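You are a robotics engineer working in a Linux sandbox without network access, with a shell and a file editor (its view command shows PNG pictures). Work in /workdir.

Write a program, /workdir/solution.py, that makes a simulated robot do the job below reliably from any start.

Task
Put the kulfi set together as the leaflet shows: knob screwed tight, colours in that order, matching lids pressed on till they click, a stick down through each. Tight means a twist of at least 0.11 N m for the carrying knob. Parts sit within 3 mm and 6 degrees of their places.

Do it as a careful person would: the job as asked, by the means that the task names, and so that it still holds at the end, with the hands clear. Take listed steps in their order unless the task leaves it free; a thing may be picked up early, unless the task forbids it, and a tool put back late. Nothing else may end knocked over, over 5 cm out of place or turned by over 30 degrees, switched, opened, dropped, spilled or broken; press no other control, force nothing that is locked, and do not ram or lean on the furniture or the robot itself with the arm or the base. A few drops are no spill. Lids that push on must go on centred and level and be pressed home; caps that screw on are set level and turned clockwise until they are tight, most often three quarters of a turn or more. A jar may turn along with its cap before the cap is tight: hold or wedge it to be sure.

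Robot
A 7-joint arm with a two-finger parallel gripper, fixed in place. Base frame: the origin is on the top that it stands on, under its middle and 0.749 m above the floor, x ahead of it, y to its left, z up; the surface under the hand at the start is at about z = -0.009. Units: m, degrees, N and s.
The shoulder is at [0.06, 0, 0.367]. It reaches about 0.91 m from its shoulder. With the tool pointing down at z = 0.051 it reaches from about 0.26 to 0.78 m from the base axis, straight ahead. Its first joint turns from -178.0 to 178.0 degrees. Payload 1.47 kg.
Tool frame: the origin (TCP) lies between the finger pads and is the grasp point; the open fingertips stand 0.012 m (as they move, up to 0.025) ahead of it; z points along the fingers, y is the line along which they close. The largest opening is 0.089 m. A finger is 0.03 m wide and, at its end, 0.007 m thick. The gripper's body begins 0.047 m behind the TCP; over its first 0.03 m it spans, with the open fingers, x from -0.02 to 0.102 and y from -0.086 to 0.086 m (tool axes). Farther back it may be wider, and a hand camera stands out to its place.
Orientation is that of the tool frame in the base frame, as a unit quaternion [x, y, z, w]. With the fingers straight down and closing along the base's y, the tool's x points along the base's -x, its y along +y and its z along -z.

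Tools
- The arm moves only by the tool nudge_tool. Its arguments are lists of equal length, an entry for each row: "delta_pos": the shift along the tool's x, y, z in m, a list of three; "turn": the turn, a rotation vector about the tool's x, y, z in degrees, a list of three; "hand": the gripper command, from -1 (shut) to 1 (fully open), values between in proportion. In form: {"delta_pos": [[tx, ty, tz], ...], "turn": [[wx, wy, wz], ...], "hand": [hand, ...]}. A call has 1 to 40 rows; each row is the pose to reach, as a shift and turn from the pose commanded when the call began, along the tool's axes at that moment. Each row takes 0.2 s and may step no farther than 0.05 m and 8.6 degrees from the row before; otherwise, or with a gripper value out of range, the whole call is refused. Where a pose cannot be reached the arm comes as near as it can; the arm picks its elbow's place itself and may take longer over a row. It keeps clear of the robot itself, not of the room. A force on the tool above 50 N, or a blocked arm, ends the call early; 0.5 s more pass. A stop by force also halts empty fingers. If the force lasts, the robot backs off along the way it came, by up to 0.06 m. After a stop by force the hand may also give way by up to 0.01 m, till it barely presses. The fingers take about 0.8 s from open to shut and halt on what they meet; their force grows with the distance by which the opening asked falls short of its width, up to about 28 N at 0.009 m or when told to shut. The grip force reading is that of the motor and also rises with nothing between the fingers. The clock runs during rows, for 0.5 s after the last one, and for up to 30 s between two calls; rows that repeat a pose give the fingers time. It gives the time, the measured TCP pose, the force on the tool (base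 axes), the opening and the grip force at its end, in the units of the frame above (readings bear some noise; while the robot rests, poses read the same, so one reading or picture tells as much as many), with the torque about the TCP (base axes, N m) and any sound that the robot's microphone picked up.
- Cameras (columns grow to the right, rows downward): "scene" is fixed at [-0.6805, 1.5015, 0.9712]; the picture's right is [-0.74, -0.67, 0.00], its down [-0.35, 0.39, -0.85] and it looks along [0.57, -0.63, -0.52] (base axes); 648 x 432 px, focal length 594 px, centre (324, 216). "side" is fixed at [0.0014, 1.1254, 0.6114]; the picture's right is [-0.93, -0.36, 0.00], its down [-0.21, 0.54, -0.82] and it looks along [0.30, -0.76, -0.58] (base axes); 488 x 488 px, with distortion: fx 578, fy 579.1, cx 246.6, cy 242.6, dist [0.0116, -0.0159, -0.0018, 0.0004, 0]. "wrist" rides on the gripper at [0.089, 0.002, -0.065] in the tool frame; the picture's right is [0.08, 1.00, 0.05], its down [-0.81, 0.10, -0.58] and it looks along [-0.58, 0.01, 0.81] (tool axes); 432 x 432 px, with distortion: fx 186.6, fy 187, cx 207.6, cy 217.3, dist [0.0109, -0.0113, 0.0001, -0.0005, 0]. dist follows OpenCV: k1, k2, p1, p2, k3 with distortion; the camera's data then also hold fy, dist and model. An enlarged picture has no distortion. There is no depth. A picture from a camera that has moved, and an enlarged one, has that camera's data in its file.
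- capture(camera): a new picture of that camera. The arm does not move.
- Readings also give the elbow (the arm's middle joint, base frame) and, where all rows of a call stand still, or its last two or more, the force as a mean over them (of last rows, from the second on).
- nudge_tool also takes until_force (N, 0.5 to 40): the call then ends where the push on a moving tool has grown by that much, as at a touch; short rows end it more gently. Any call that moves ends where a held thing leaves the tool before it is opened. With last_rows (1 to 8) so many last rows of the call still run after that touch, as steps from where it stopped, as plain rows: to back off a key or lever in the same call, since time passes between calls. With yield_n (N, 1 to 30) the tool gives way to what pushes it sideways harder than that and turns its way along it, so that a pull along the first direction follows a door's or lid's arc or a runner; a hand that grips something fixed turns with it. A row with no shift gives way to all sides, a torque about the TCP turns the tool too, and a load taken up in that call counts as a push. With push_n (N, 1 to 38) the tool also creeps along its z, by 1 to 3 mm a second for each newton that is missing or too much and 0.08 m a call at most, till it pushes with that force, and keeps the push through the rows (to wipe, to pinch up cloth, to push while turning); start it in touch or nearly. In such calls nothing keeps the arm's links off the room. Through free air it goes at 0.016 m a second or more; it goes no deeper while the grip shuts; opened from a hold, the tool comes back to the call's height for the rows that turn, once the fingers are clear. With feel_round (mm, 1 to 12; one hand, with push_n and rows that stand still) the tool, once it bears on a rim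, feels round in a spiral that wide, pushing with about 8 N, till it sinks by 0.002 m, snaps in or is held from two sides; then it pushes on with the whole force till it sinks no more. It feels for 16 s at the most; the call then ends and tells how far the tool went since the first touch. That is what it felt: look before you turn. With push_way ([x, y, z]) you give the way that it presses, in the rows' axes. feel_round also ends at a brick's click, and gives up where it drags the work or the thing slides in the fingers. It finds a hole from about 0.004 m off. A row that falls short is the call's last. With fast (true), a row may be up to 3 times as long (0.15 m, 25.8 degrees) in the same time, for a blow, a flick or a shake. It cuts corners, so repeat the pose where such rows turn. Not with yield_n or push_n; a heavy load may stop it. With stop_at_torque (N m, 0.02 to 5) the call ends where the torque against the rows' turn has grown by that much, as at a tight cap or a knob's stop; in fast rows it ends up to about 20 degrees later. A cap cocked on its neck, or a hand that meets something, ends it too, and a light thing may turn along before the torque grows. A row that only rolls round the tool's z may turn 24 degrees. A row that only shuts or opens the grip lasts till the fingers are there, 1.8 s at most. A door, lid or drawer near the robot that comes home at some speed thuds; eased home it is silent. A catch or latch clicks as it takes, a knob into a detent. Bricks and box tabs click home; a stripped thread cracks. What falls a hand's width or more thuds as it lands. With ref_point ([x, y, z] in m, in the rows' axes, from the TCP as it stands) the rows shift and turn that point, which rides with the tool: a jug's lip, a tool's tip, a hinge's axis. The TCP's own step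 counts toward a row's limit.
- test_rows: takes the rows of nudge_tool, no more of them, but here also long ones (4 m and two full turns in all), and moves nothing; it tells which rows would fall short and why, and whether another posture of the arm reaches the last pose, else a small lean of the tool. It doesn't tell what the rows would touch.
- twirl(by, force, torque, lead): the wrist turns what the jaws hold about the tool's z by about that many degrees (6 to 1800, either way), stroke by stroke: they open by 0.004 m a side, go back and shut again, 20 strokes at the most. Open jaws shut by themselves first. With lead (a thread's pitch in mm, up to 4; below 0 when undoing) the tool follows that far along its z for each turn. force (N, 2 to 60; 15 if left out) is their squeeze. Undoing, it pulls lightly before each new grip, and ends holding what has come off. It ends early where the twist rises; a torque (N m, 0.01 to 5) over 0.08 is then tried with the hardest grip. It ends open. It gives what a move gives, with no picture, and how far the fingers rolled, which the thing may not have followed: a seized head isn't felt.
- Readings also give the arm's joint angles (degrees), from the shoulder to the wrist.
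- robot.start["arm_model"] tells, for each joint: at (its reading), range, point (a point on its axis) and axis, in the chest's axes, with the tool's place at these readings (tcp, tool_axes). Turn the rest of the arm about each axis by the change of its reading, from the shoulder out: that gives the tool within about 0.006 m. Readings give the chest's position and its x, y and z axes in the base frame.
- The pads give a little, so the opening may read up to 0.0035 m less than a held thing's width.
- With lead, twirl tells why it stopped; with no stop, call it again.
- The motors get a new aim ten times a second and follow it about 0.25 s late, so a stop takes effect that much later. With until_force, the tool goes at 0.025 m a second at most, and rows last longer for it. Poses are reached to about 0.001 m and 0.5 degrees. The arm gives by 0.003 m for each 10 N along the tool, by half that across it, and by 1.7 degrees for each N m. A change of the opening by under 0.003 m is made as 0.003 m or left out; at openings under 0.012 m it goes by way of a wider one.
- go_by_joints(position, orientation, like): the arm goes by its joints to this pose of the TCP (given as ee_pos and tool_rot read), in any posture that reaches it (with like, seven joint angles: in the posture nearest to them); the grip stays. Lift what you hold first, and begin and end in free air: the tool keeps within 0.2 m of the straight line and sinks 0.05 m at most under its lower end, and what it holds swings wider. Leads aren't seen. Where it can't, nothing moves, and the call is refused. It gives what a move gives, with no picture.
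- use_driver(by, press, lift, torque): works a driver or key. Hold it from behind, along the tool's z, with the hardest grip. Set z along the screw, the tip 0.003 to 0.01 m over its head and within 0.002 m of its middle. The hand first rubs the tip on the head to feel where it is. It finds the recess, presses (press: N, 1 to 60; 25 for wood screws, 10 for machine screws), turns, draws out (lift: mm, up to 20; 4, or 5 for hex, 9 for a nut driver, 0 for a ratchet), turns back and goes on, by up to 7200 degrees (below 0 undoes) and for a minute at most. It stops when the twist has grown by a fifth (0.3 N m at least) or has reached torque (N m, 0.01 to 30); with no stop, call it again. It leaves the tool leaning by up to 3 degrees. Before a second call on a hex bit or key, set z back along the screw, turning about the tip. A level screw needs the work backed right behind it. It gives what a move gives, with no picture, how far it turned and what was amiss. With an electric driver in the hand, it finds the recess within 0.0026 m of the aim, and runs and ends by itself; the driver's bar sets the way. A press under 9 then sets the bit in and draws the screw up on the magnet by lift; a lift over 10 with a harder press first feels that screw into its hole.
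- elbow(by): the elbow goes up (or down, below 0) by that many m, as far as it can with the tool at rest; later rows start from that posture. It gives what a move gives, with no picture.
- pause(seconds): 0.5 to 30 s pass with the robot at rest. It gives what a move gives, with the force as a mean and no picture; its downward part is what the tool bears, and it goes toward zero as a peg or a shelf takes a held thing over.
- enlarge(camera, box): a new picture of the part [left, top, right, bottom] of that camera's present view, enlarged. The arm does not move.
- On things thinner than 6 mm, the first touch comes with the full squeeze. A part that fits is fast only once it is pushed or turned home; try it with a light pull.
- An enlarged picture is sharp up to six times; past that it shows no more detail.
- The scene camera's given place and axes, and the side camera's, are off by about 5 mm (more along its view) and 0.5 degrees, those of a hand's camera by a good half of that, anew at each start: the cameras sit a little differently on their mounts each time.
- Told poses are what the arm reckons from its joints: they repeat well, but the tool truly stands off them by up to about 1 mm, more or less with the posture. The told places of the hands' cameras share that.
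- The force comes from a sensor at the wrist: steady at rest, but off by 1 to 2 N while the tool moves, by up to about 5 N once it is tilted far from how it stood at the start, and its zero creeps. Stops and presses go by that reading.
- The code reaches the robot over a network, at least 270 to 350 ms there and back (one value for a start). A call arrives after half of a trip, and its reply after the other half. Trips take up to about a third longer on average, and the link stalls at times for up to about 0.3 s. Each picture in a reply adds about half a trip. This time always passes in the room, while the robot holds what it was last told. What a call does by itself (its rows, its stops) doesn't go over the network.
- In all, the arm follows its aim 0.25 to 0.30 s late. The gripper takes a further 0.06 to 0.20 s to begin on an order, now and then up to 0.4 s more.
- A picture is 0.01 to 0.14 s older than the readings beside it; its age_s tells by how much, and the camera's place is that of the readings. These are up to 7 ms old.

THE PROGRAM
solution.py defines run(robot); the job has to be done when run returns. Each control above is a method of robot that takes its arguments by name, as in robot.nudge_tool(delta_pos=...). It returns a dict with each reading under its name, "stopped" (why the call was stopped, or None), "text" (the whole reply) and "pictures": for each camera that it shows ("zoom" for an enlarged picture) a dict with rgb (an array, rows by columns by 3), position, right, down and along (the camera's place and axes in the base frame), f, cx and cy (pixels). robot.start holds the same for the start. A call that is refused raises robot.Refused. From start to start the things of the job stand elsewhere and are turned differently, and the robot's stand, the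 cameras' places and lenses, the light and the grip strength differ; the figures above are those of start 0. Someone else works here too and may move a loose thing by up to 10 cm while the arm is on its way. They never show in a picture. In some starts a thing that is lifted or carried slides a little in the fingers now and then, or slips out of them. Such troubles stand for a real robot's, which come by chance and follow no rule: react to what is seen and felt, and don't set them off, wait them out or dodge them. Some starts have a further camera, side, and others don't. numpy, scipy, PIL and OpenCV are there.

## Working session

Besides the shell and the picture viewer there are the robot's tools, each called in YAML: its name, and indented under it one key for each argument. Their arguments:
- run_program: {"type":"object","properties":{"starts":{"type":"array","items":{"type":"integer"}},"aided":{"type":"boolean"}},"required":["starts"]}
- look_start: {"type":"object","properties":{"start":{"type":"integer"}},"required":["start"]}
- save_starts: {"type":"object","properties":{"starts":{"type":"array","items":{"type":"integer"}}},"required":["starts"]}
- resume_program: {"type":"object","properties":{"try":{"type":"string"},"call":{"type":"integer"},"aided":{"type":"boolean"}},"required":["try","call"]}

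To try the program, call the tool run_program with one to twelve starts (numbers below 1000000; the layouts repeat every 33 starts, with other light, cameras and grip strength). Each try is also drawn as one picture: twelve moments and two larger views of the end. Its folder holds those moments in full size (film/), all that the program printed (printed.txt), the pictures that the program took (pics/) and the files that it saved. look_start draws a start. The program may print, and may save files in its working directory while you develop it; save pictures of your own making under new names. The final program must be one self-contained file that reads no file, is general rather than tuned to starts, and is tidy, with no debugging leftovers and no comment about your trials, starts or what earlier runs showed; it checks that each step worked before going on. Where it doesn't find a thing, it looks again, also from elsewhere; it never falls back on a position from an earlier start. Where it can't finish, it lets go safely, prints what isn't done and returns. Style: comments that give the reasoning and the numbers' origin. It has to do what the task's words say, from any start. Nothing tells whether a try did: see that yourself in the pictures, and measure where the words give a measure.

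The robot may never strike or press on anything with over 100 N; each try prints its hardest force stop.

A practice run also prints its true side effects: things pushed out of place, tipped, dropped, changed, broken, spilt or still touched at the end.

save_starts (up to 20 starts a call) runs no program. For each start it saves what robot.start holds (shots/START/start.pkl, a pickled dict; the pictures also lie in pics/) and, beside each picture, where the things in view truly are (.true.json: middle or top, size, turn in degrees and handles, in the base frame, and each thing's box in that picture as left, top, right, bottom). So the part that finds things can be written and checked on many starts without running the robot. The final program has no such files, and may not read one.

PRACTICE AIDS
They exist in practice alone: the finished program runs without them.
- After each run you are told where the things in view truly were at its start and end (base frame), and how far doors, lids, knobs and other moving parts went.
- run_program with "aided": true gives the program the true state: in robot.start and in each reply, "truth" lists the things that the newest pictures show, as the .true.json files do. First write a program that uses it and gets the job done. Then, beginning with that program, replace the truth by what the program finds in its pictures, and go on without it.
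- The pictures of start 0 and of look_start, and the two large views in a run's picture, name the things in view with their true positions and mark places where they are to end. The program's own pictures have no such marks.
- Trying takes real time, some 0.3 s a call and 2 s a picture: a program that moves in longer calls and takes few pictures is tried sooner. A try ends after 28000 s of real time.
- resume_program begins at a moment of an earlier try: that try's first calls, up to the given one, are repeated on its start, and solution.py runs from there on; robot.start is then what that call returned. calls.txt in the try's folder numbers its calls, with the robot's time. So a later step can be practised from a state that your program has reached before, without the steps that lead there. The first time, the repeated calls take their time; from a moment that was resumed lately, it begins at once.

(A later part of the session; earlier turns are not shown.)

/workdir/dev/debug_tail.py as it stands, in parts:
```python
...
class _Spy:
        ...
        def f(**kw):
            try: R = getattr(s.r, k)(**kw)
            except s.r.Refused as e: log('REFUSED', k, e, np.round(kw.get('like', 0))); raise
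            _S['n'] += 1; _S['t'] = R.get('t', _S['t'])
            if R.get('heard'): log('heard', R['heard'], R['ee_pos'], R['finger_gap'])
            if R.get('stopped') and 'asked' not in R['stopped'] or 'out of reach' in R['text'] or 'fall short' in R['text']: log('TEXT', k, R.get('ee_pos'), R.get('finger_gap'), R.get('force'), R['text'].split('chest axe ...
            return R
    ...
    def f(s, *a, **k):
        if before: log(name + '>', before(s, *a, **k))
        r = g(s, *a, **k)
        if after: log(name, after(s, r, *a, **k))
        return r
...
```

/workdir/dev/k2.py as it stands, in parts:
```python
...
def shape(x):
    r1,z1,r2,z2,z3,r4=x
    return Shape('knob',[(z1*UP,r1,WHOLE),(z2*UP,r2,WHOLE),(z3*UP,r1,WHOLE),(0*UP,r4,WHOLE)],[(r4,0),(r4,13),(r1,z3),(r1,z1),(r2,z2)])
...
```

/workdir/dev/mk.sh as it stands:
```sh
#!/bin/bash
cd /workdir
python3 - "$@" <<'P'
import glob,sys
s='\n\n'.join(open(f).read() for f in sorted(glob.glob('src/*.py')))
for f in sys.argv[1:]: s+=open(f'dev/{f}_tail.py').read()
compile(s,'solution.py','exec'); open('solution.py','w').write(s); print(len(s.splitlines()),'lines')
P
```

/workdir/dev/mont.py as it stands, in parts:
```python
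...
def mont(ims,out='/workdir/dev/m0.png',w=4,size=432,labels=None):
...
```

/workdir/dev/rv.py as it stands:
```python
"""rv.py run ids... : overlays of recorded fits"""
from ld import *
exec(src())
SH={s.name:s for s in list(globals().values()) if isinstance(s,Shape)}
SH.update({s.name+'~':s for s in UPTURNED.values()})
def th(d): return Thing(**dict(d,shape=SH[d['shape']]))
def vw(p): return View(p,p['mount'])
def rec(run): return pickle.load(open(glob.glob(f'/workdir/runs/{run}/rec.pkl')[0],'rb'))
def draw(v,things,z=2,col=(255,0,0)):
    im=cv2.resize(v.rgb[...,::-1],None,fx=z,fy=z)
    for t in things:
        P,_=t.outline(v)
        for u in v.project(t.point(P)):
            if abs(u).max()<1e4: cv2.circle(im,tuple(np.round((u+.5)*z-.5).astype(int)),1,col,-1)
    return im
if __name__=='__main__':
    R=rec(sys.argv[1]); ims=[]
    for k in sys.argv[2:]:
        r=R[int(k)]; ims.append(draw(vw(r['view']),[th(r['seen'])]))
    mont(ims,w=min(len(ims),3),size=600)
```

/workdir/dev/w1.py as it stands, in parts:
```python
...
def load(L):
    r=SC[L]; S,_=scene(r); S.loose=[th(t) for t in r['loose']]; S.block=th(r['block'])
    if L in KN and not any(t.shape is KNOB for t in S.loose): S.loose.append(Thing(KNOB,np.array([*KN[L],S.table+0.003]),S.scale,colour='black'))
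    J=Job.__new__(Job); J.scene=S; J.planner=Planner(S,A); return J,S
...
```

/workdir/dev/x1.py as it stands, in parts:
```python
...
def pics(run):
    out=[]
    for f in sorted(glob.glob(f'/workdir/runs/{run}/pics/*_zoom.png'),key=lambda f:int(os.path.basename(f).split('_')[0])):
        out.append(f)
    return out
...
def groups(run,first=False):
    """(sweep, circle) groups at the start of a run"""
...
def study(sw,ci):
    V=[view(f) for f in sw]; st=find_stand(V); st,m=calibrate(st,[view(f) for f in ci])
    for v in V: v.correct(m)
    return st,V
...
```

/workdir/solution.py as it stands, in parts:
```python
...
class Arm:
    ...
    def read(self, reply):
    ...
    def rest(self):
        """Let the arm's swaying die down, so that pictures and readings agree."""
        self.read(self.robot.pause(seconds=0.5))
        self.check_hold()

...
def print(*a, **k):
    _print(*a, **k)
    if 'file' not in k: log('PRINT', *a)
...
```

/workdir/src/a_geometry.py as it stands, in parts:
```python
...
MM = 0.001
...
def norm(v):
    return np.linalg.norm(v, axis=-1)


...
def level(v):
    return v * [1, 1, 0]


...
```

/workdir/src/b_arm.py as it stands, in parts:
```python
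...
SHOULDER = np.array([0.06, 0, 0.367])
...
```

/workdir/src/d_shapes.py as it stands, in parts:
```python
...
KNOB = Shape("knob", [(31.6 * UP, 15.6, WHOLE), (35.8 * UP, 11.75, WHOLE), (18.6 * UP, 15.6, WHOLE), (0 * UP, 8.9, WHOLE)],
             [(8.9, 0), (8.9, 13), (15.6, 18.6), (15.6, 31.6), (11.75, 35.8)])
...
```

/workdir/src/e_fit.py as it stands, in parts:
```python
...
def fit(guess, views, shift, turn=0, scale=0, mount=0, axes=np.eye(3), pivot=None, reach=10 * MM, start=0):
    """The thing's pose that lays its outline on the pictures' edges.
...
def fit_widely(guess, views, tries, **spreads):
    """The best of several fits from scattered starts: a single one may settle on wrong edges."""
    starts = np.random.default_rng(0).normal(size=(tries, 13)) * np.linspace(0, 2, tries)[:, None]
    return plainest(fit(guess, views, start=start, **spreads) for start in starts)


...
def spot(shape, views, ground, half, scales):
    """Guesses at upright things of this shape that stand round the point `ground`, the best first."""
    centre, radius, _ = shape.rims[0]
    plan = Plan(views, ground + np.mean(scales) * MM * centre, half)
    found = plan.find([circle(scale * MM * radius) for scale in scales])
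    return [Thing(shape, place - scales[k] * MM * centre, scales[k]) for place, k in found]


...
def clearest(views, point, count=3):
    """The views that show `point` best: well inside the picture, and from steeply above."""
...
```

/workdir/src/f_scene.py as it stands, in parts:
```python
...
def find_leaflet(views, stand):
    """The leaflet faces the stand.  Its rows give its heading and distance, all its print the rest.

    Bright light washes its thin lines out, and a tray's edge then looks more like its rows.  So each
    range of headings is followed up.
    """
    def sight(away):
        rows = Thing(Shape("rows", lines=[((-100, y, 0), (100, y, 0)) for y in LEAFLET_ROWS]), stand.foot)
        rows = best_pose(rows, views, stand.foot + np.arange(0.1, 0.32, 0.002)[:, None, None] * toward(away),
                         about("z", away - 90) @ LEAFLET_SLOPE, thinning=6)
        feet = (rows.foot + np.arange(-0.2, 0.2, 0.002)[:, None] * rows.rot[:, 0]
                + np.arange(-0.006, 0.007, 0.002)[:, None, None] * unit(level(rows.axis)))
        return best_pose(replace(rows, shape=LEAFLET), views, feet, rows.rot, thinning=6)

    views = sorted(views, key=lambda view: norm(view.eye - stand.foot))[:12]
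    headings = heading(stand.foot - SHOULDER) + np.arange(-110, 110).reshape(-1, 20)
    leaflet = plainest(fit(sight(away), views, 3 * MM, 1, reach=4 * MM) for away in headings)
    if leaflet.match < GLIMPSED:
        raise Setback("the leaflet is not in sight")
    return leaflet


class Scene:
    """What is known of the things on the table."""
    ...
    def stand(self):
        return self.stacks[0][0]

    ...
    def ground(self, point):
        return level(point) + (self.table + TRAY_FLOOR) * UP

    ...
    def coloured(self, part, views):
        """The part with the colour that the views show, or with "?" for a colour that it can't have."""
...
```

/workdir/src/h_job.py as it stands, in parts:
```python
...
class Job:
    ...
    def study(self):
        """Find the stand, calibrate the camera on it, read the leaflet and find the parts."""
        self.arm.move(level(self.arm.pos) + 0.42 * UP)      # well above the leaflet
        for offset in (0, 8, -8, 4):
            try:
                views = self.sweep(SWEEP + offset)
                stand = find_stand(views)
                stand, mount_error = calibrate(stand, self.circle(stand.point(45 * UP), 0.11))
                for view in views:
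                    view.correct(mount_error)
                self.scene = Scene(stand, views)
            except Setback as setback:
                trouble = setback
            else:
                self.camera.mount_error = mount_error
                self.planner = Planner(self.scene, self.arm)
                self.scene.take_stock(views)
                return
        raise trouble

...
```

```bash
cd /workdir; python3 - <<'E'
p='src/h_job.py'; s=open(p).read()
old='''            except Setback as setback:
                trouble, lost = setback,'''
assert s.count(old)==1
s=s.replace(old,'''            except Setback as setback:
                print(f"Setback with a {shape.name}: {setback}.")
                trouble, lost = setback,''')
open(p,'w').write(s)
p='src/f_scene.py'; s=open(p).read()
old='''    """The leaflet faces the stand.  Its rows give its heading and distance, all its print the rest.
'''
assert s.count(old)==1
s=s.replace(old,'''    """The leaflet faces the stand from beyond its rim.  Its rows give its heading and, to within a
    margin's width, its distance; all its print gives the rest.
''')
open(p,'w').write(s)
E
dev/mk.sh; md5sum solution.py; cp -r src backup/src_055; python3 -m pyflakes solution.py 2>&1 | head; grep -nE "open\(|pickle|start ?[0-9]|debug|truth|print\(" solution.py
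```

```text
1812 lines
bff05d468e29c65f7a3e01e7fe18b762  solution.py
python3.13: No module named pyflakes
1778:                print(f"Setback with a {shape.name}: {setback}.")
1811:        print(f"Stopped: {trouble}.  Not fitted:", ", ".join(f"{count} x {name}" for name, count in left.items()) or "all")
```

run_program:
  starts: [3003,3004,3005,3006,3007,3008,3009,3010,3011,3012,3013]

```text
start 3003: the program ran to its end; ended at 1460 s after 754 calls; force stops 0; side effects: none; picture: runs/055_start3003/film.png
truly, at the start (base frame, m): kulfi stand middle [0.291, 0.36, 0.053], turned -104.0 degrees; yellow kulfi mould middle [0.271, 0.562, 0.044], turned -42.0 degrees; bamboo stick middle [0.398, 0.609, 0.074], turned -94.0 degrees; pink kulfi mould middle [0.271, 0.652, 0.044], turned -85.0 degrees; bamboo stick middle [0.365, 0.608, 0.074], turned -88.0 degrees; green kulfi mould middle [0.044, 0.678, 0.04], turned 31.0 degrees; bamboo stick middle [0.397, 0.654, 0.074], turned -69.0 degrees; yellow kulfi mould middle [0.164, 0.546, 0.044], turned 150.0 degrees; bamboo stick middle [0.358, 0.655, 0.074], turned -142.0 degrees; pink kulfi mould middle [0.264, 0.741, 0.044], turned 170.0 degrees; bamboo stick middle [0.395, 0.696, 0.074], turned -109.0 degrees; green kulfi mould middle [0.206, 0.684, 0.044], turned 68.0 degrees; bamboo stick middle [0.361, 0.697, 0.074], turned -88.0 degrees; carrying knob middle [0.351, 0.184, 0.013], turned 124.0 degrees; yellow mould lid middle [0.383, 0.037, 0.006], turned -131.0 degrees; pink mould lid middle [0.306, 0.1, 0.006], turned 155.0 degrees
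truly, at the end (base frame, m): kulfi stand middle [0.291, 0.36, 0.053], turned -104.0 degrees; yellow kulfi mould middle [0.307, 0.422, 0.048], turned -62.0 degrees; bamboo stick middle [0.23, 0.342, 0.078], turned 98.0 degrees; pink kulfi mould middle [0.336, 0.315, 0.048], turned -43.0 degrees; bamboo stick middle [0.274, 0.298, 0.078], turned -69.0 degrees; green kulfi mould middle [0.23, 0.343, 0.048], turned 62.0 degrees; bamboo stick middle [0.245, 0.404, 0.078], turned -83.0 degrees; yellow kulfi mould middle [0.275, 0.299, 0.048], turned 79.0 degrees; bamboo stick middle [0.336, 0.315, 0.078], turned -180.0 degrees; pink kulfi mould middle [0.245, 0.404, 0.048], turned 70.0 degrees; bamboo stick middle [0.307, 0.421, 0.078], turned -119.0 degrees; green kulfi mould middle [0.353, 0.377, 0.048], turned 49.0 degrees; bamboo stick middle [0.354, 0.378, 0.078], turned -83.0 degrees; carrying knob middle [0.291, 0.36, 0.121], turned 118.0 degrees; yellow mould lid middle [0.275, 0.299, 0.1], turned -92.0 degrees; pink mould lid middle [0.336, 0.315, 0.1], turned -151.0 degrees
Setback with a lid: the green lid is not where it should be.

start 3004: the program ran to its end; ended at 1300 s after 677 calls; force stops 0; side effects: none; picture: runs/055_start3004/film.png
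truly, at the start (base frame, m): kulfi stand middle [0.294, 0.12, 0.053], turned -90.0 degrees; pink kulfi mould middle [0.284, 0.292, 0.044], turned -31.0 degrees; bamboo stick middle [0.388, 0.341, 0.074], turned -130.0 degrees; green kulfi mould middle [0.047, 0.363, 0.04], turned -54.0 degrees; bamboo stick middle [0.36, 0.333, 0.074], turned -78.0 degrees; yellow kulfi mould middle [0.254, 0.375, 0.044], turned 168.0 degrees; bamboo stick middle [0.379, 0.385, 0.074], turned -132.0 degrees; pink kulfi mould middle [-0.051, 0.384, 0.04], turned -102.0 degrees; bamboo stick middle [0.351, 0.377, 0.074], turned -78.0 degrees; green kulfi mould middle [0.245, 0.473, 0.044], turned -56.0 degrees; bamboo stick middle [0.375, 0.428, 0.074], turned -78.0 degrees; yellow kulfi mould middle [0.169, 0.318, 0.044], turned -153.0 degrees; bamboo stick middle [0.341, 0.421, 0.074], turned -78.0 degrees; carrying knob middle [0.289, -0.126, 0.013], turned 172.0 degrees; pink mould lid middle [0.403, -0.159, 0.006], turned 163.0 degrees; green mould lid middle [0.369, -0.08, 0.006], turned -145.0 degrees
truly, at the end (base frame, m): kulfi stand middle [0.294, 0.12, 0.053], turned -91.0 degrees; pink kulfi mould middle [0.292, 0.056, 0.048], turned 149.0 degrees; bamboo stick middle [0.293, 0.056, 0.078], turned -170.0 degrees; green kulfi mould middle [0.238, 0.152, 0.048], turned -156.0 degrees; bamboo stick middle [0.237, 0.088, 0.078], turned 64.0 degrees; yellow kulfi mould middle [0.35, 0.152, 0.048], turned -122.0 degrees; bamboo stick middle [0.295, 0.184, 0.078], turned -92.0 degrees; pink kulfi mould middle [0.295, 0.184, 0.048], turned -57.0 degrees; bamboo stick middle [0.238, 0.152, 0.078], turned 111.0 degrees; green kulfi mould middle [0.349, 0.087, 0.048],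 turned -96.0 degrees; bamboo stick middle [0.35, 0.152, 0.078], turned -100.0 degrees; yellow kulfi mould middle [0.238, 0.089, 0.048], turned 168.0 degrees; bamboo stick middle [0.349, 0.087, 0.078], turned 146.0 degrees; carrying knob middle [0.294, 0.12, 0.121], turned 62.0 degrees; pink mould lid middle [0.295, 0.184, 0.101], turned -118.0 degrees; green mould lid middle [0.349, 0.087, 0.101], turned -126.0 degrees

start 3005: the program ran to its end; ended at 1317 s after 676 calls; force stops 0; side effects: none; picture: runs/055_start3005/film.png
truly, at the start (base frame, m): kulfi stand middle [0.329, 0.154, 0.059], turned -62.0 degrees; green kulfi mould middle [0.022, 0.472, 0.046], turned -99.0 degrees; bamboo stick middle [0.396, 0.409, 0.079], turned -88.0 degrees; pink kulfi mould middle [0.27, 0.511, 0.05], turned -81.0 degrees; bamboo stick middle [0.362, 0.404, 0.079], turned -59.0 degrees; yellow kulfi mould middle [0.258, 0.447, 0.05], turned 177.0 degrees; bamboo stick middle [0.384, 0.455, 0.079], turned -128.0 degrees; green kulfi mould middle [0.296, 0.348, 0.05], turned 34.0 degrees; bamboo stick middle [0.354, 0.447, 0.079], turned -79.0 degrees; pink kulfi mould middle [0.178, 0.418, 0.05], turned -9.0 degrees; bamboo stick middle [0.377, 0.497, 0.079], turned -115.0 degrees; yellow kulfi mould middle [0.204, 0.351, 0.05], turned -173.0 degrees; bamboo stick middle [0.343, 0.492, 0.079], turned -115.0 degrees; carrying knob middle [0.264, -0.191, 0.019], turned 134.0 degrees; green mould lid middle [0.257, -0.076, 0.013], turned 153.0 degrees; pink mould lid middle [0.374, -0.036, 0.013], turned 47.0 degrees
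truly, at the end (base frame, m): kulfi stand middle [0.328, 0.154, 0.059], turned -62.0 degrees; green kulfi mould middle [0.299, 0.21, 0.054], turned -175.0 degrees; bamboo stick middle [0.265, 0.156, 0.083], turned -138.0 degrees; pink kulfi mould middle [0.391, 0.151, 0.054], turned -107.0 degrees; bamboo stick middle [0.294, 0.102, 0.083], turned -40.0 degrees; yellow kulfi mould middle [0.361, 0.208, 0.054], turned 136.0 degrees; bamboo stick middle [0.299, 0.21, 0.083], turned -153.0 degrees; green kulfi mould middle [0.357, 0.099, 0.054], turned -114.0 degrees; bamboo stick middle [0.357, 0.098, 0.083], turned -132.0 degrees; pink kulfi mould middle [0.265, 0.156, 0.054], turned -8.0 degrees; bamboo stick middle [0.362, 0.207, 0.083], turned -144.0 degrees; yellow kulfi mould middle [0.294, 0.101, 0.054], turned 163.0 degrees; bamboo stick middle [0.391, 0.151, 0.083], turned -139.0 degrees; carrying knob middle [0.328, 0.154, 0.126], turned -83.0 degrees; green mould lid middle [0.357, 0.099, 0.106], turned -97.0 degrees; pink mould lid middle [0.265, 0.156, 0.106], turned 52.0 degrees

start 3006: the program ran to its end; ended at 1393 s after 696 calls; force stops 0; side effects: none; picture: runs/055_start3006/film.png
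truly, at the start (base frame, m): kulfi stand middle [0.26, -0.414, 0.051], turned 152.0 degrees; yellow kulfi mould middle [0.423, -0.438, 0.043], turned 35.0 degrees; bamboo stick middle [0.449, -0.528, 0.072], turned 168.0 degrees; pink kulfi mould middle [0.439, -0.333, 0.043], turned -88.0 degrees; bamboo stick middle [0.455, -0.495, 0.072], turned 168.0 degrees; green kulfi mould middle [0.678, -0.328, 0.039], turned 104.0 degrees; bamboo stick middle [0.492, -0.537, 0.072], turned 168.0 degrees; yellow kulfi mould middle [0.593, -0.364, 0.043], turned 5.0 degrees; bamboo stick middle [0.499, -0.504, 0.072], turned 168.0 degrees; pink kulfi mould middle [0.591, -0.438, 0.043], turned 51.0 degrees; bamboo stick middle [0.535, -0.546, 0.072], turned 168.0 degrees; green kulfi mould middle [0.484, -0.439, 0.043], turned -9.0 degrees; bamboo stick middle [0.542, -0.513, 0.072], turned 168.0 degrees; carrying knob middle [-0.079, -0.314, 0.012], turned 36.0 degrees; yellow mould lid middle [0.06, -0.439, 0.006], turned -157.0 degrees; pink mould lid middle [0.109, -0.292, 0.006], turned 102.0 degrees
truly, at the end (base frame, m): kulfi stand middle [0.26, -0.414, 0.051], turned 152.0 degrees; yellow kulfi mould middle [0.204, -0.384, 0.046], turned 16.0 degrees; bamboo stick middle [0.204, -0.384, 0.076], turned 149.0 degrees; pink kulfi mould middle [0.313, -0.38, 0.046], turned -50.0 degrees; bamboo stick middle [0.258, -0.35, 0.076], turned 159.0 degrees; green kulfi mould middle [0.262, -0.476, 0.046], turned -96.0 degrees; bamboo stick middle [0.207, -0.446, 0.076], turned 67.0 degrees; yellow kulfi mould middle [0.315, -0.443, 0.046], turned -19.0 degrees; bamboo stick middle [0.314, -0.381, 0.076], turned -132.0 degrees; pink kulfi mould middle [0.207, -0.446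, 0.046], turned 33.0 degrees; bamboo stick middle [0.263, -0.476, 0.076], turned -179.0 degrees; green kulfi mould middle [0.258, -0.351, 0.046], turned -22.0 degrees; bamboo stick middle [0.315, -0.444, 0.076], turned 158.0 degrees; carrying knob middle [0.26, -0.414, 0.118], turned 7.0 degrees; yellow mould lid middle [0.204, -0.384, 0.098], turned -137.0 degrees; pink mould lid middle [0.207, -0.446, 0.098], turned 126.0 degrees

start 3007: the program ran to its end; ended at 1666 s after 818 calls; force stops 0; side effects: none; picture: runs/055_start3007/film.png
truly, at the start (base frame, m): kulfi stand middle [0.437, 0.068, 0.065], turned -111.0 degrees; yellow kulfi mould middle [0.482, 0.277, 0.055], turned -169.0 degrees; bamboo stick middle [0.646, 0.218, 0.087], turned -166.0 degrees; pink kulfi mould middle [0.535, 0.425, 0.055], turned -20.0 degrees; bamboo stick middle [0.617, 0.232, 0.087], turned -121.0 degrees; green kulfi mould middle [0.492, 0.365, 0.055], turned 63.0 degrees; bamboo stick middle [0.67, 0.255, 0.087], turned -96.0 degrees; yellow kulfi mould middle [0.629, 0.366, 0.055], turned -150.0 degrees; bamboo stick middle [0.641, 0.271, 0.087], turned -134.0 degrees; pink kulfi mould middle [0.57, 0.326, 0.055], turned 110.0 degrees; bamboo stick middle [0.698, 0.295, 0.087], turned -121.0 degrees; green kulfi mould middle [0.553, 0.261, 0.055], turned -159.0 degrees; bamboo stick middle [0.666, 0.315, 0.087], turned -148.0 degrees; carrying knob middle [0.421, -0.111, 0.022], turned 133.0 degrees; yellow mould lid middle [0.189, -0.105, 0.015], turned 39.0 degrees; pink mould lid middle [0.265, -0.164, 0.015], turned 59.0 degrees
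truly, at the end (base frame, m): kulfi stand middle [0.437, 0.068, 0.065], turned -111.0 degrees; yellow kulfi mould middle [0.413, 0.004, 0.06], turned -138.0 degrees; bamboo stick middle [0.413, 0.004, 0.092], turned 174.0 degrees; pink kulfi mould middle [0.481, 0.014, 0.06], turned -51.0 degrees; bamboo stick middle [0.368, 0.057, 0.092], turned -134.0 degrees; green kulfi mould middle [0.505, 0.079, 0.06], turned 34.0 degrees; bamboo stick middle [0.48, 0.014, 0.092], turned -136.0 degrees; yellow kulfi mould middle [0.461, 0.132, 0.06], turned -160.0 degrees; bamboo stick middle [0.394, 0.121, 0.092], turned -131.0 degrees; pink kulfi mould middle [0.394, 0.121, 0.06], turned 10.0 degrees; bamboo stick middle [0.506, 0.079, 0.092], turned -101.0 degrees; green kulfi mould middle [0.369, 0.057, 0.06], turned -98.0 degrees; bamboo stick middle [0.461, 0.132, 0.092], turned -154.0 degrees; carrying knob middle [0.437, 0.068, 0.138], turned 39.0 degrees; yellow mould lid middle [0.461, 0.132, 0.116], turned 107.0 degrees; pink mould lid middle [0.481, 0.014, 0.116], turned -43.0 degrees
Setback with a knob: no black knob is in sight.
Setback with a lid: the green lid is not where it should be.

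start 3008: the program ran to its end; ended at 1420 s after 756 calls; force stops 0; side effects: none; picture: runs/055_start3008/film.png
truly, at the start (base frame, m): kulfi stand middle [0.445, 0.049, 0.059], turned -129.0 degrees; pink kulfi mould middle [0.583, 0.183, 0.05], turned 119.0 degrees; bamboo stick middle [0.666, 0.101, 0.079], turned -162.0 degrees; green kulfi mould middle [0.5, 0.243, 0.05], turned 46.0 degrees; bamboo stick middle [0.654, 0.126, 0.079], turned -169.0 degrees; yellow kulfi mould middle [0.583, 0.264, 0.05], turned 138.0 degrees; bamboo stick middle [0.708, 0.111, 0.079], turned -162.0 degrees; pink kulfi mould middle [0.55, 0.429, 0.046], turned -153.0 degrees; bamboo stick middle [0.697, 0.14, 0.079], turned -128.0 degrees; green kulfi mould middle [0.659, 0.208, 0.05], turned -29.0 degrees; bamboo stick middle [0.746, 0.123, 0.079], turned -146.0 degrees; yellow kulfi mould middle [0.699, 0.257, 0.05], turned -42.0 degrees; bamboo stick middle [0.737, 0.159, 0.079], turned -162.0 degrees; carrying knob middle [0.225, -0.255, 0.021], turned 39.0 degrees; pink mould lid middle [0.304, -0.144, 0.015], turned -113.0 degrees; green mould lid middle [0.192, -0.12, 0.015], turned -154.0 degrees
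truly, at the end (base frame, m): kulfi stand middle [0.445, 0.049, 0.059], turned -129.0 degrees; pink kulfi mould middle [0.406, 0.002, 0.054], turned 89.0 degrees; bamboo stick middle [0.406, 0.002, 0.082], turned -172.0 degrees; green kulfi mould middle [0.423, 0.105, 0.054], turned -43.0 degrees; bamboo stick middle [0.386, 0.058, 0.082], turned -168.0 degrees; yellow kulfi mould middle [0.385, 0.058, 0.054], turned 139.0 degrees; bamboo stick middle [0.466, -0.008, 0.082], turned -152.0 degrees; pink kulfi mould middle [0.483, 0.096, 0.054], turned 114.0 degrees; bamboo stick middle [0.424, 0.106, 0.082], turned 162.0 degrees; green kulfi mould middle [0.467, -0.008, 0.054], turned 51.0 degrees; bamboo stick middle [0.505, 0.039, 0.082], turned -118.0 degrees; yellow kulfi mould middle [0.505, 0.04, 0.054], turned 8.0 degrees; bamboo stick middle [0.483, 0.097, 0.082], turned 180.0 degrees; carrying knob middle [0.445, 0.049, 0.123], turned 89.0 degrees; pink mould lid middle [0.406, 0.002, 0.104], turned -55.0 degrees; green mould lid middle [0.467, -0.008, 0.104], turned -113.0 degrees
Setback with a knob: no black knob is in sight.

start 3009: the program ran to its end; ended at 1592 s after 815 calls; force stops 0; side effects: none; picture: runs/055_start3009/film.png
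truly, at the start (base frame, m): kulfi stand middle [0.268, 0.171, 0.057], turned -67.0 degrees; yellow kulfi mould middle [0.297, 0.422, 0.048], turned -62.0 degrees; bamboo stick middle [0.419, 0.36, 0.079], turned -81.0 degrees; green kulfi mould middle [0.103, 0.475, 0.044], turned -143.0 degrees; bamboo stick middle [0.385, 0.364, 0.078], turned -114.0 degrees; pink kulfi mould middle [0.301, 0.323, 0.048], turned -65.0 degrees; bamboo stick middle [0.424, 0.406, 0.079], turned -101.0 degrees; yellow kulfi mould middle [0.229, 0.316, 0.048], turned -135.0 degrees; bamboo stick middle [0.39, 0.413, 0.079], turned -101.0 degrees; green kulfi mould middle [0.338, 0.489, 0.048], turned -83.0 degrees; bamboo stick middle [0.437, 0.451, 0.079], turned -101.0 degrees; pink kulfi mould middle [0.232, 0.568, 0.044], turned 156.0 degrees; bamboo stick middle [0.4, 0.457, 0.079], turned -62.0 degrees; carrying knob middle [0.368, -0.063, 0.016], turned 143.0 degrees; yellow mould lid middle [0.22, -0.006, 0.009], turned 153.0 degrees; green mould lid middle [0.376, -0.124, 0.009], turned -89.0 degrees
truly, at the end (base frame, m): kulfi stand middle [0.268, 0.171, 0.057], turned -67.0 degrees; yellow kulfi mould middle [0.243, 0.231, 0.052], turned -71.0 degrees; bamboo stick middle [0.203, 0.178, 0.083], turned -169.0 degrees; green kulfi mould middle [0.202, 0.178, 0.052], turned -117.0 degrees; bamboo stick middle [0.229, 0.118, 0.083], turned -154.0 degrees; pink kulfi mould middle [0.228, 0.119, 0.052], turned -25.0 degrees; bamboo stick middle [0.242, 0.231, 0.083], turned -97.0 degrees; yellow kulfi mould middle [0.294, 0.111, 0.052], turned -163.0 degrees; bamboo stick middle [0.294, 0.112, 0.083], turned -61.0 degrees; green kulfi mould middle [0.333, 0.163,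 0.052], turned 109.0 degrees; bamboo stick middle [0.307, 0.223, 0.083], turned -110.0 degrees; pink kulfi mould middle [0.307, 0.222, 0.052], turned 169.0 degrees; bamboo stick middle [0.333, 0.163, 0.083], turned -80.0 degrees; carrying knob middle [0.268, 0.171, 0.127], turned -55.0 degrees; yellow mould lid middle [0.243, 0.231, 0.106], turned -84.0 degrees; green mould lid middle [0.202, 0.178, 0.106], turned -17.0 degrees
Setback with a lid: the green lid is not where it should be.
Setback with a stick: the stick is not where it should be.

start 3010: the program ran to its end; ended at 1418 s after 696 calls; force stops 0; side effects: none; picture: runs/055_start3010/film.png
truly, at the start (base frame, m): kulfi stand middle [0.179, 0.237, 0.057], turned -58.0 degrees; green kulfi mould middle [-0.166, 0.49, 0.044], turned -51.0 degrees; bamboo stick middle [0.139, 0.478, 0.077], turned -70.0 degrees; yellow kulfi mould middle [0.034, 0.453, 0.048], turned -76.0 degrees; bamboo stick middle [0.108, 0.464, 0.077], turned -62.0 degrees; pink kulfi mould middle [0.074, 0.383, 0.048], turned -118.0 degrees; bamboo stick middle [0.121, 0.521, 0.077], turned -35.0 degrees; green kulfi mould middle [0.003, 0.509, 0.048], turned -134.0 degrees; bamboo stick middle [0.088, 0.503, 0.077], turned -62.0 degrees; yellow kulfi mould middle [0.026, 0.326, 0.048], turned 166.0 degrees; bamboo stick middle [0.099, 0.557, 0.077], turned -30.0 degrees; pink kulfi mould middle [-0.127, 0.382, 0.044], turned 177.0 degrees; bamboo stick middle [0.07, 0.546, 0.077], turned -131.0 degrees; carrying knob middle [0.403, 0.147, 0.017], turned -109.0 degrees; green mould lid middle [0.478, -0.007, 0.011], turned 112.0 degrees; yellow mould lid middle [0.388, -0.001, 0.011], turned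 -134.0 degrees
truly, at the end (base frame, m): kulfi stand middle [0.205, 0.259, 0.057], turned -59.0 degrees; green kulfi mould middle [0.173, 0.314, 0.052], turned -120.0 degrees; bamboo stick middle [0.238, 0.205, 0.081], turned -82.0 degrees; yellow kulfi mould middle [0.268, 0.26, 0.052], turned -117.0 degrees; bamboo stick middle [0.175, 0.204, 0.081], turned -44.0 degrees; pink kulfi mould middle [0.175, 0.204, 0.052], turned -6.0 degrees; bamboo stick middle [0.269, 0.26, 0.081], turned -62.0 degrees; green kulfi mould middle [0.238, 0.205, 0.052], turned 166.0 degrees; bamboo stick middle [0.143, 0.258, 0.081], turned -73.0 degrees; yellow kulfi mould middle [0.142, 0.258, 0.052], turned 65.0 degrees; bamboo stick middle [0.236, 0.314, 0.081], turned -64.0 degrees; pink kulfi mould middle [0.236, 0.314, 0.052], turned -34.0 degrees; bamboo stick middle [0.173, 0.314, 0.081], turned -151.0 degrees; carrying knob middle [0.205, 0.259, 0.124], turned 36.0 degrees; green mould lid middle [0.238, 0.205, 0.103], turned 169.0 degrees; yellow mould lid middle [0.142, 0.258, 0.103], turned -61.0 degrees

start 3011: the program ran to its end; ended at 1418 s after 750 calls; force stops 0; side effects: none; picture: runs/055_start3011/film.png
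truly, at the start (base frame, m): kulfi stand middle [0.255, 0.191, 0.063], turned -88.0 degrees; green kulfi mould middle [0.063, 0.551, 0.053], turned 15.0 degrees; bamboo stick middle [0.289, 0.431, 0.085], turned -79.0 degrees; pink kulfi mould middle [0.13, 0.525, 0.053], turned -9.0 degrees; bamboo stick middle [0.248, 0.427, 0.085], turned -110.0 degrees; yellow kulfi mould middle [0.147, 0.454, 0.053], turned 11.0 degrees; bamboo stick middle [0.28, 0.478, 0.085], turned -49.0 degrees; green kulfi mould middle [0.114, 0.366, 0.053], turned -65.0 degrees; bamboo stick middle [0.245, 0.468, 0.085], turned -96.0 degrees; pink kulfi mould middle [0.045, 0.487, 0.053], turned -164.0 degrees; bamboo stick middle [0.27, 0.525, 0.085], turned -77.0 degrees; yellow kulfi mould middle [0.178, 0.367, 0.053], turned 142.0 degrees; bamboo stick middle [0.234, 0.518, 0.085], turned -56.0 degrees; carrying knob middle [0.364, -0.015, 0.02], turned 99.0 degrees; green mould lid middle [0.177, 0.034, 0.013], turned 42.0 degrees; pink mould lid middle [0.201, -0.066, 0.013], turned -117.0 degrees
truly, at the end (base frame, m): kulfi stand middle [0.255, 0.191, 0.063], turned -88.0 degrees; green kulfi mould middle [0.253, 0.26, 0.057], turned -28.0 degrees; bamboo stick middle [0.258, 0.124, 0.089], turned -110.0 degrees; pink kulfi mould middle [0.315, 0.159, 0.057], turned -158.0 degrees; bamboo stick middle [0.197, 0.155, 0.089], turned -130.0 degrees; yellow kulfi mould middle [0.313, 0.226, 0.057], turned -170.0 degrees; bamboo stick middle [0.314, 0.159, 0.089], turned -78.0 degrees; green kulfi mould middle [0.258, 0.123, 0.057], turned 80.0 degrees; bamboo stick middle [0.194, 0.224, 0.089], turned -156.0 degrees; pink kulfi mould middle [0.194, 0.223, 0.057], turned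 -94.0 degrees; bamboo stick middle [0.313, 0.227, 0.089], turned -102.0 degrees; yellow kulfi mould middle [0.197, 0.154, 0.057], turned 107.0 degrees; bamboo stick middle [0.253, 0.26, 0.089], turned -77.0 degrees; carrying knob middle [0.255, 0.191, 0.135], turned 98.0 degrees; green mould lid middle [0.253, 0.26, 0.113], turned 93.0 degrees; pink mould lid middle [0.315, 0.159, 0.113], turned -68.0 degrees
Setback with a lid: the yellow lid is not where it should be.

start 3012: the program ran to its end; ended at 1414 s after 693 calls; force stops 0; side effects: none; picture: runs/055_start3012/film.png
truly, at the start (base frame, m): kulfi stand middle [0.309, 0.135, 0.055], turned -97.0 degrees; yellow kulfi mould middle [0.266, 0.339, 0.046], turned 154.0 degrees; bamboo stick middle [0.393, 0.354, 0.076], turned -99.0 degrees; pink kulfi mould middle [0.203, 0.346, 0.046], turned -44.0 degrees; bamboo stick middle [0.359, 0.363, 0.076], turned -99.0 degrees; green kulfi mould middle [0.11, 0.534, 0.042], turned 128.0 degrees; bamboo stick middle [0.396, 0.403, 0.076], turned -95.0 degrees; yellow kulfi mould middle [0.279, 0.521, 0.046], turned -30.0 degrees; bamboo stick middle [0.366, 0.408, 0.076], turned -99.0 degrees; pink kulfi mould middle [0.025, 0.414, 0.042], turned -161.0 degrees; bamboo stick middle [0.402, 0.446, 0.076], turned -130.0 degrees; green kulfi mould middle [0.309, 0.415, 0.046], turned 15.0 degrees; bamboo stick middle [0.372, 0.449, 0.076], turned -99.0 degrees; carrying knob middle [0.369, -0.074, 0.015], turned -163.0 degrees; yellow mould lid middle [0.297, -0.22, 0.009], turned -45.0 degrees; pink mould lid middle [0.372, -0.187, 0.009], turned 152.0 degrees
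truly, at the end (base frame, m): kulfi stand middle [0.309, 0.135, 0.055], turned -97.0 degrees; yellow kulfi mould middle [0.302, 0.07, 0.05], turned 1.0 degrees; bamboo stick middle [0.302, 0.07, 0.081], turned -165.0 degrees; pink kulfi mould middle [0.257, 0.173, 0.05], turned 16.0 degrees; bamboo stick middle [0.25, 0.108, 0.081], turned -126.0 degrees; green kulfi mould middle [0.368, 0.16, 0.05], turned 100.0 degrees; bamboo stick middle [0.362, 0.096, 0.081], turned -124.0 degrees; yellow kulfi mould middle [0.316, 0.199, 0.05], turned -59.0 degrees; bamboo stick middle [0.258, 0.173, 0.081], turned -108.0 degrees; pink kulfi mould middle [0.361, 0.097, 0.05], turned 149.0 degrees; bamboo stick middle [0.368, 0.16, 0.081], turned -151.0 degrees; green kulfi mould middle [0.249, 0.108, 0.05], turned 114.0 degrees; bamboo stick middle [0.316, 0.199, 0.081], turned -98.0 degrees; carrying knob middle [0.309, 0.135, 0.124], turned -179.0 degrees; yellow mould lid middle [0.302, 0.07, 0.104], turned 11.0 degrees; pink mould lid middle [0.257, 0.173, 0.104], turned -148.0 degrees

start 3013: the program ran to its end; ended at 1546 s after 752 calls; force stops 0; side effects: none; picture: runs/055_start3013/film.png
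truly, at the start (base frame, m): kulfi stand middle [0.256, 0.17, 0.056], turned -97.0 degrees; yellow kulfi mould middle [0.251, 0.365, 0.046], turned 107.0 degrees; bamboo stick middle [0.367, 0.404, 0.078], turned -87.0 degrees; pink kulfi mould middle [0.179, 0.37, 0.046], turned -109.0 degrees; bamboo stick middle [0.331, 0.402, 0.078], turned -87.0 degrees; green kulfi mould middle [0.076, 0.502, 0.042], turned -45.0 degrees; bamboo stick middle [0.365, 0.451, 0.078], turned -87.0 degrees; yellow kulfi mould middle [0.278, 0.516, 0.046], turned 51.0 degrees; bamboo stick middle [0.329, 0.45, 0.078], turned -87.0 degrees; pink kulfi mould middle [0.073, 0.58, 0.042], turned -172.0 degrees; bamboo stick middle [0.368, 0.498, 0.078], turned -58.0 degrees; green kulfi mould middle [0.256, 0.423, 0.046], turned 87.0 degrees; bamboo stick middle [0.332, 0.493, 0.078], turned -75.0 degrees; carrying knob middle [0.385, 0.015, 0.013], turned 166.0 degrees; yellow mould lid middle [0.323, -0.109, 0.007], turned -134.0 degrees; pink mould lid middle [0.316, 0.01, 0.007], turned -147.0 degrees
truly, at the end (base frame, m): kulfi stand middle [0.256, 0.17, 0.056], turned -97.0 degrees; yellow kulfi mould middle [0.247, 0.103, 0.05], turned -59.0 degrees; bamboo stick middle [0.248, 0.103, 0.082], turned -77.0 degrees; pink kulfi mould middle [0.203, 0.21, 0.05], turned -22.0 degrees; bamboo stick middle [0.195, 0.143, 0.082], turned -118.0 degrees; green kulfi mould middle [0.318, 0.197, 0.05], turned -116.0 degrees; bamboo stick middle [0.31, 0.129, 0.082], turned -117.0 degrees; yellow kulfi mould middle [0.265, 0.237, 0.05], turned 90.0 degrees; bamboo stick middle [0.203, 0.21, 0.082], turned -14.0 degrees; pink kulfi mould middle [0.309, 0.129, 0.05], turned 148.0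 degrees; bamboo stick middle [0.318, 0.196, 0.082], turned -73.0 degrees; green kulfi mould middle [0.194, 0.143, 0.05], turned 114.0 degrees; bamboo stick middle [0.266, 0.237, 0.082], turned -85.0 degrees; carrying knob middle [0.256, 0.17, 0.127], turned -109.0 degrees; yellow mould lid middle [0.247, 0.103, 0.106], turned -83.0 degrees; pink mould lid middle [0.309, 0.129, 0.106], turned -108.0 degrees
Setback with a stick: it slipped out of the fingers.
```

```bash
cd /workdir/dev; cat > y1.py <<'E'
from x1 import *
ims=[];lab=[]
for n in sys.argv[1:]:
    fs=pics(n); P=[np.array(json.load(open(f[:-4]+'.json'))['position']) for f in fs]
    sw=[i for i in range(len(fs)-1) if norm(P[i]-P[i+1])<1e-3 and abs(norm(level(P[i]-SHOULDER))-0.37)<0.004 and P[i][2]>0.47]
    for i in [i for i in sw if i>30 and i-2 not in sw]:
        for j in (i-2,i-1): ims.append(cv2.imread(fs[j])); lab.append(n[-4:]+' '+os.path.basename(fs[j])[:3])
mont(ims,w=6,size=260,labels=lab)
E
python3 y1.py 055_start3003 055_start3007 055_start3009 055_start3011 055_start3013
cat > y2.py <<'E'
from x1 import *
for n,k in (('055_start3007',(0.421,-0.111)),('055_start3008',(0.225,-0.255)),('046_start1042',(0.15,-0.098))):
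    st,V=study(*next(groups(n))); S=Scene(st,V)
    G=spot(KNOB,V,S.ground(st.foot),0.65,[S.scale]); d=[norm(g.foot[:2]-k) for g in G]; i=int(np.argmin(d))
    near=clearest(V,G[i].head); p=S.coloured(fit(G[i],near,3*MM,reach=4*MM),near)
    q=fit_widely(G[i],near,4,shift=3*MM,reach=4*MM)
    print(n,'rank',i,'of',len(G),'dist %.3f match %.2f'%(d[i],p.match),p.colour,(p.foot-[*k,S.table])*1000,'widely %.2f'%q.match,(q.foot-[*k,S.table])*1000)
E
python3 y2.py
```

```text
055_start3007 rank 0 of 117 dist 0.001 match 0.61 black [-0.4892  0.8442  3.527 ] widely 0.61 [-0.4892  0.8442  3.527 ]
055_start3008 rank 0 of 133 dist 0.003 match 0.60 black [-0.3099  3.1391  6.1373] widely 0.60 [-0.2431  3.1322  6.3086]
046_start1042 rank 4 of 132 dist 0.003 match 0.62 black [1.0856 2.3765 7.582 ] widely 0.62 [1.0799 2.3813 7.5657]
```

View /workdir/dev/m0.png

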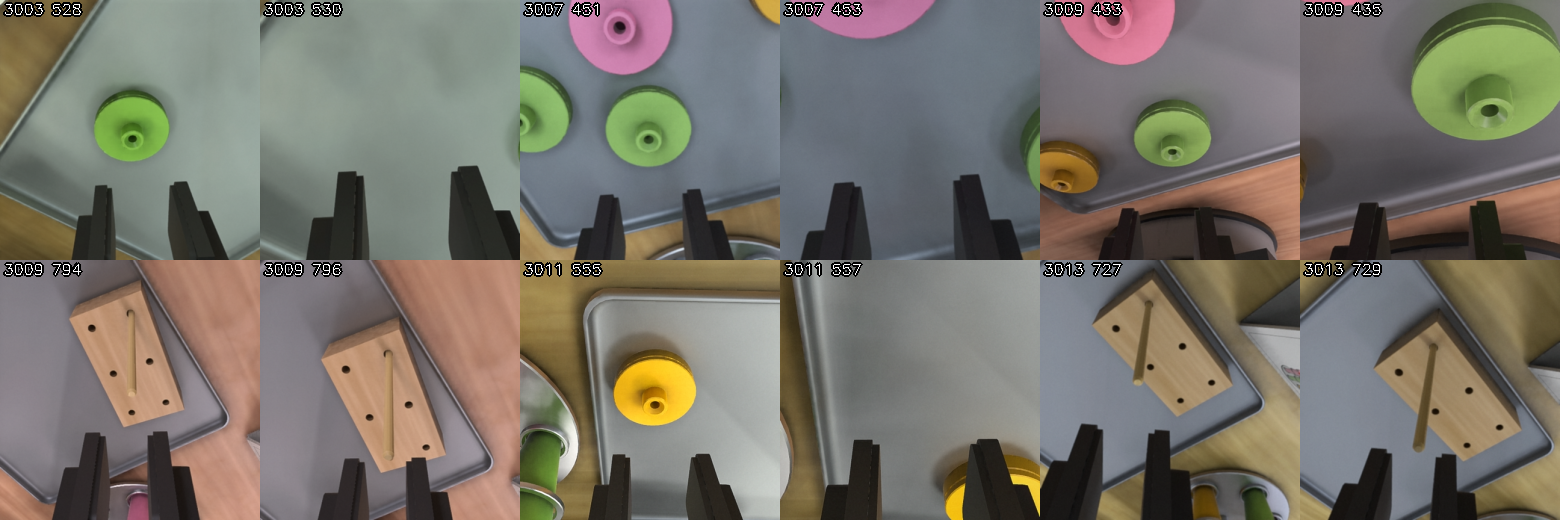

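```bash
cd /workdir && md5sum solution.py && wc -l solution.py && python -c "import ast;ast.parse(open('solution.py').read());print('ok')" && grep -nE "open\(|truth|imwrite|\.save\(|pickle|np\.load" solution.py; ls runs/055; ls runs/055/* | head -60
```

```text
bff05d468e29c65f7a3e01e7fe18b762  solution.py
1812 solution.py
okls: cannot access 'runs/055': No such file or directory
ls: cannot access 'runs/055/*': No such file or directory
```

```bash
cd /workdir && ls -d runs/055* ; ls runs | tail -15; d=$(ls -d runs/055* | head -1); ls $d | head; ls $d/film 2>/dev/null
```

```text
runs/055_start3003
runs/055_start3004
runs/055_start3005
runs/055_start3006
runs/055_start3007
runs/055_start3008
runs/055_start3009
runs/055_start3010
runs/055_start3011
runs/055_start3012
runs/055_start3013
054_start2057
054_start2068
054_start2069
054_start2106
055_start3003
055_start3004
055_start3005
055_start3006
055_start3007
055_start3008
055_start3009
055_start3010
055_start3011
055_start3012
055_start3013
calls.txt
film
film.png
pics
printed.txt
solution.py
00_0s.png
01_35s.png
02_90s.png
03_161s.png
04_229s.png
05_360s.png
06_495s.png
07_767s.png
08_897s.png
09_1048s.png
10_1298s.png
11_1460s.png
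```

```bash
cd /workdir && md5sum runs/055_*/solution.py | awk '{print $1}' | sort | uniq -c; python -c "
from PIL import Image
im=Image.open('runs/055_start3003/film.png');print(im.size)
import glob
print(Image.open(sorted(glob.glob('runs/055_start3003/film/*'))[-1]).size)
"; for d in runs/055_*; do echo == $d; cut -c1-200 $d/printed.txt | head -8; done
```

```text
     11 bff05d468e29c65f7a3e01e7fe18b762
(1280, 1000)
(640, 400)
== runs/055_start3003
Setback with a lid: the green lid is not where it should be.
== runs/055_start3004
== runs/055_start3005
== runs/055_start3006
== runs/055_start3007
Setback with a knob: no black knob is in sight.
Setback with a lid: the green lid is not where it should be.
== runs/055_start3008
Setback with a knob: no black knob is in sight.
== runs/055_start3009
Setback with a lid: the green lid is not where it should be.
Setback with a stick: the stick is not where it should be.
== runs/055_start3010
== runs/055_start3011
Setback with a lid: the yellow lid is not where it should be.
== runs/055_start3012
== runs/055_start3013
Setback with a stick: it slipped out of the fingers.
```

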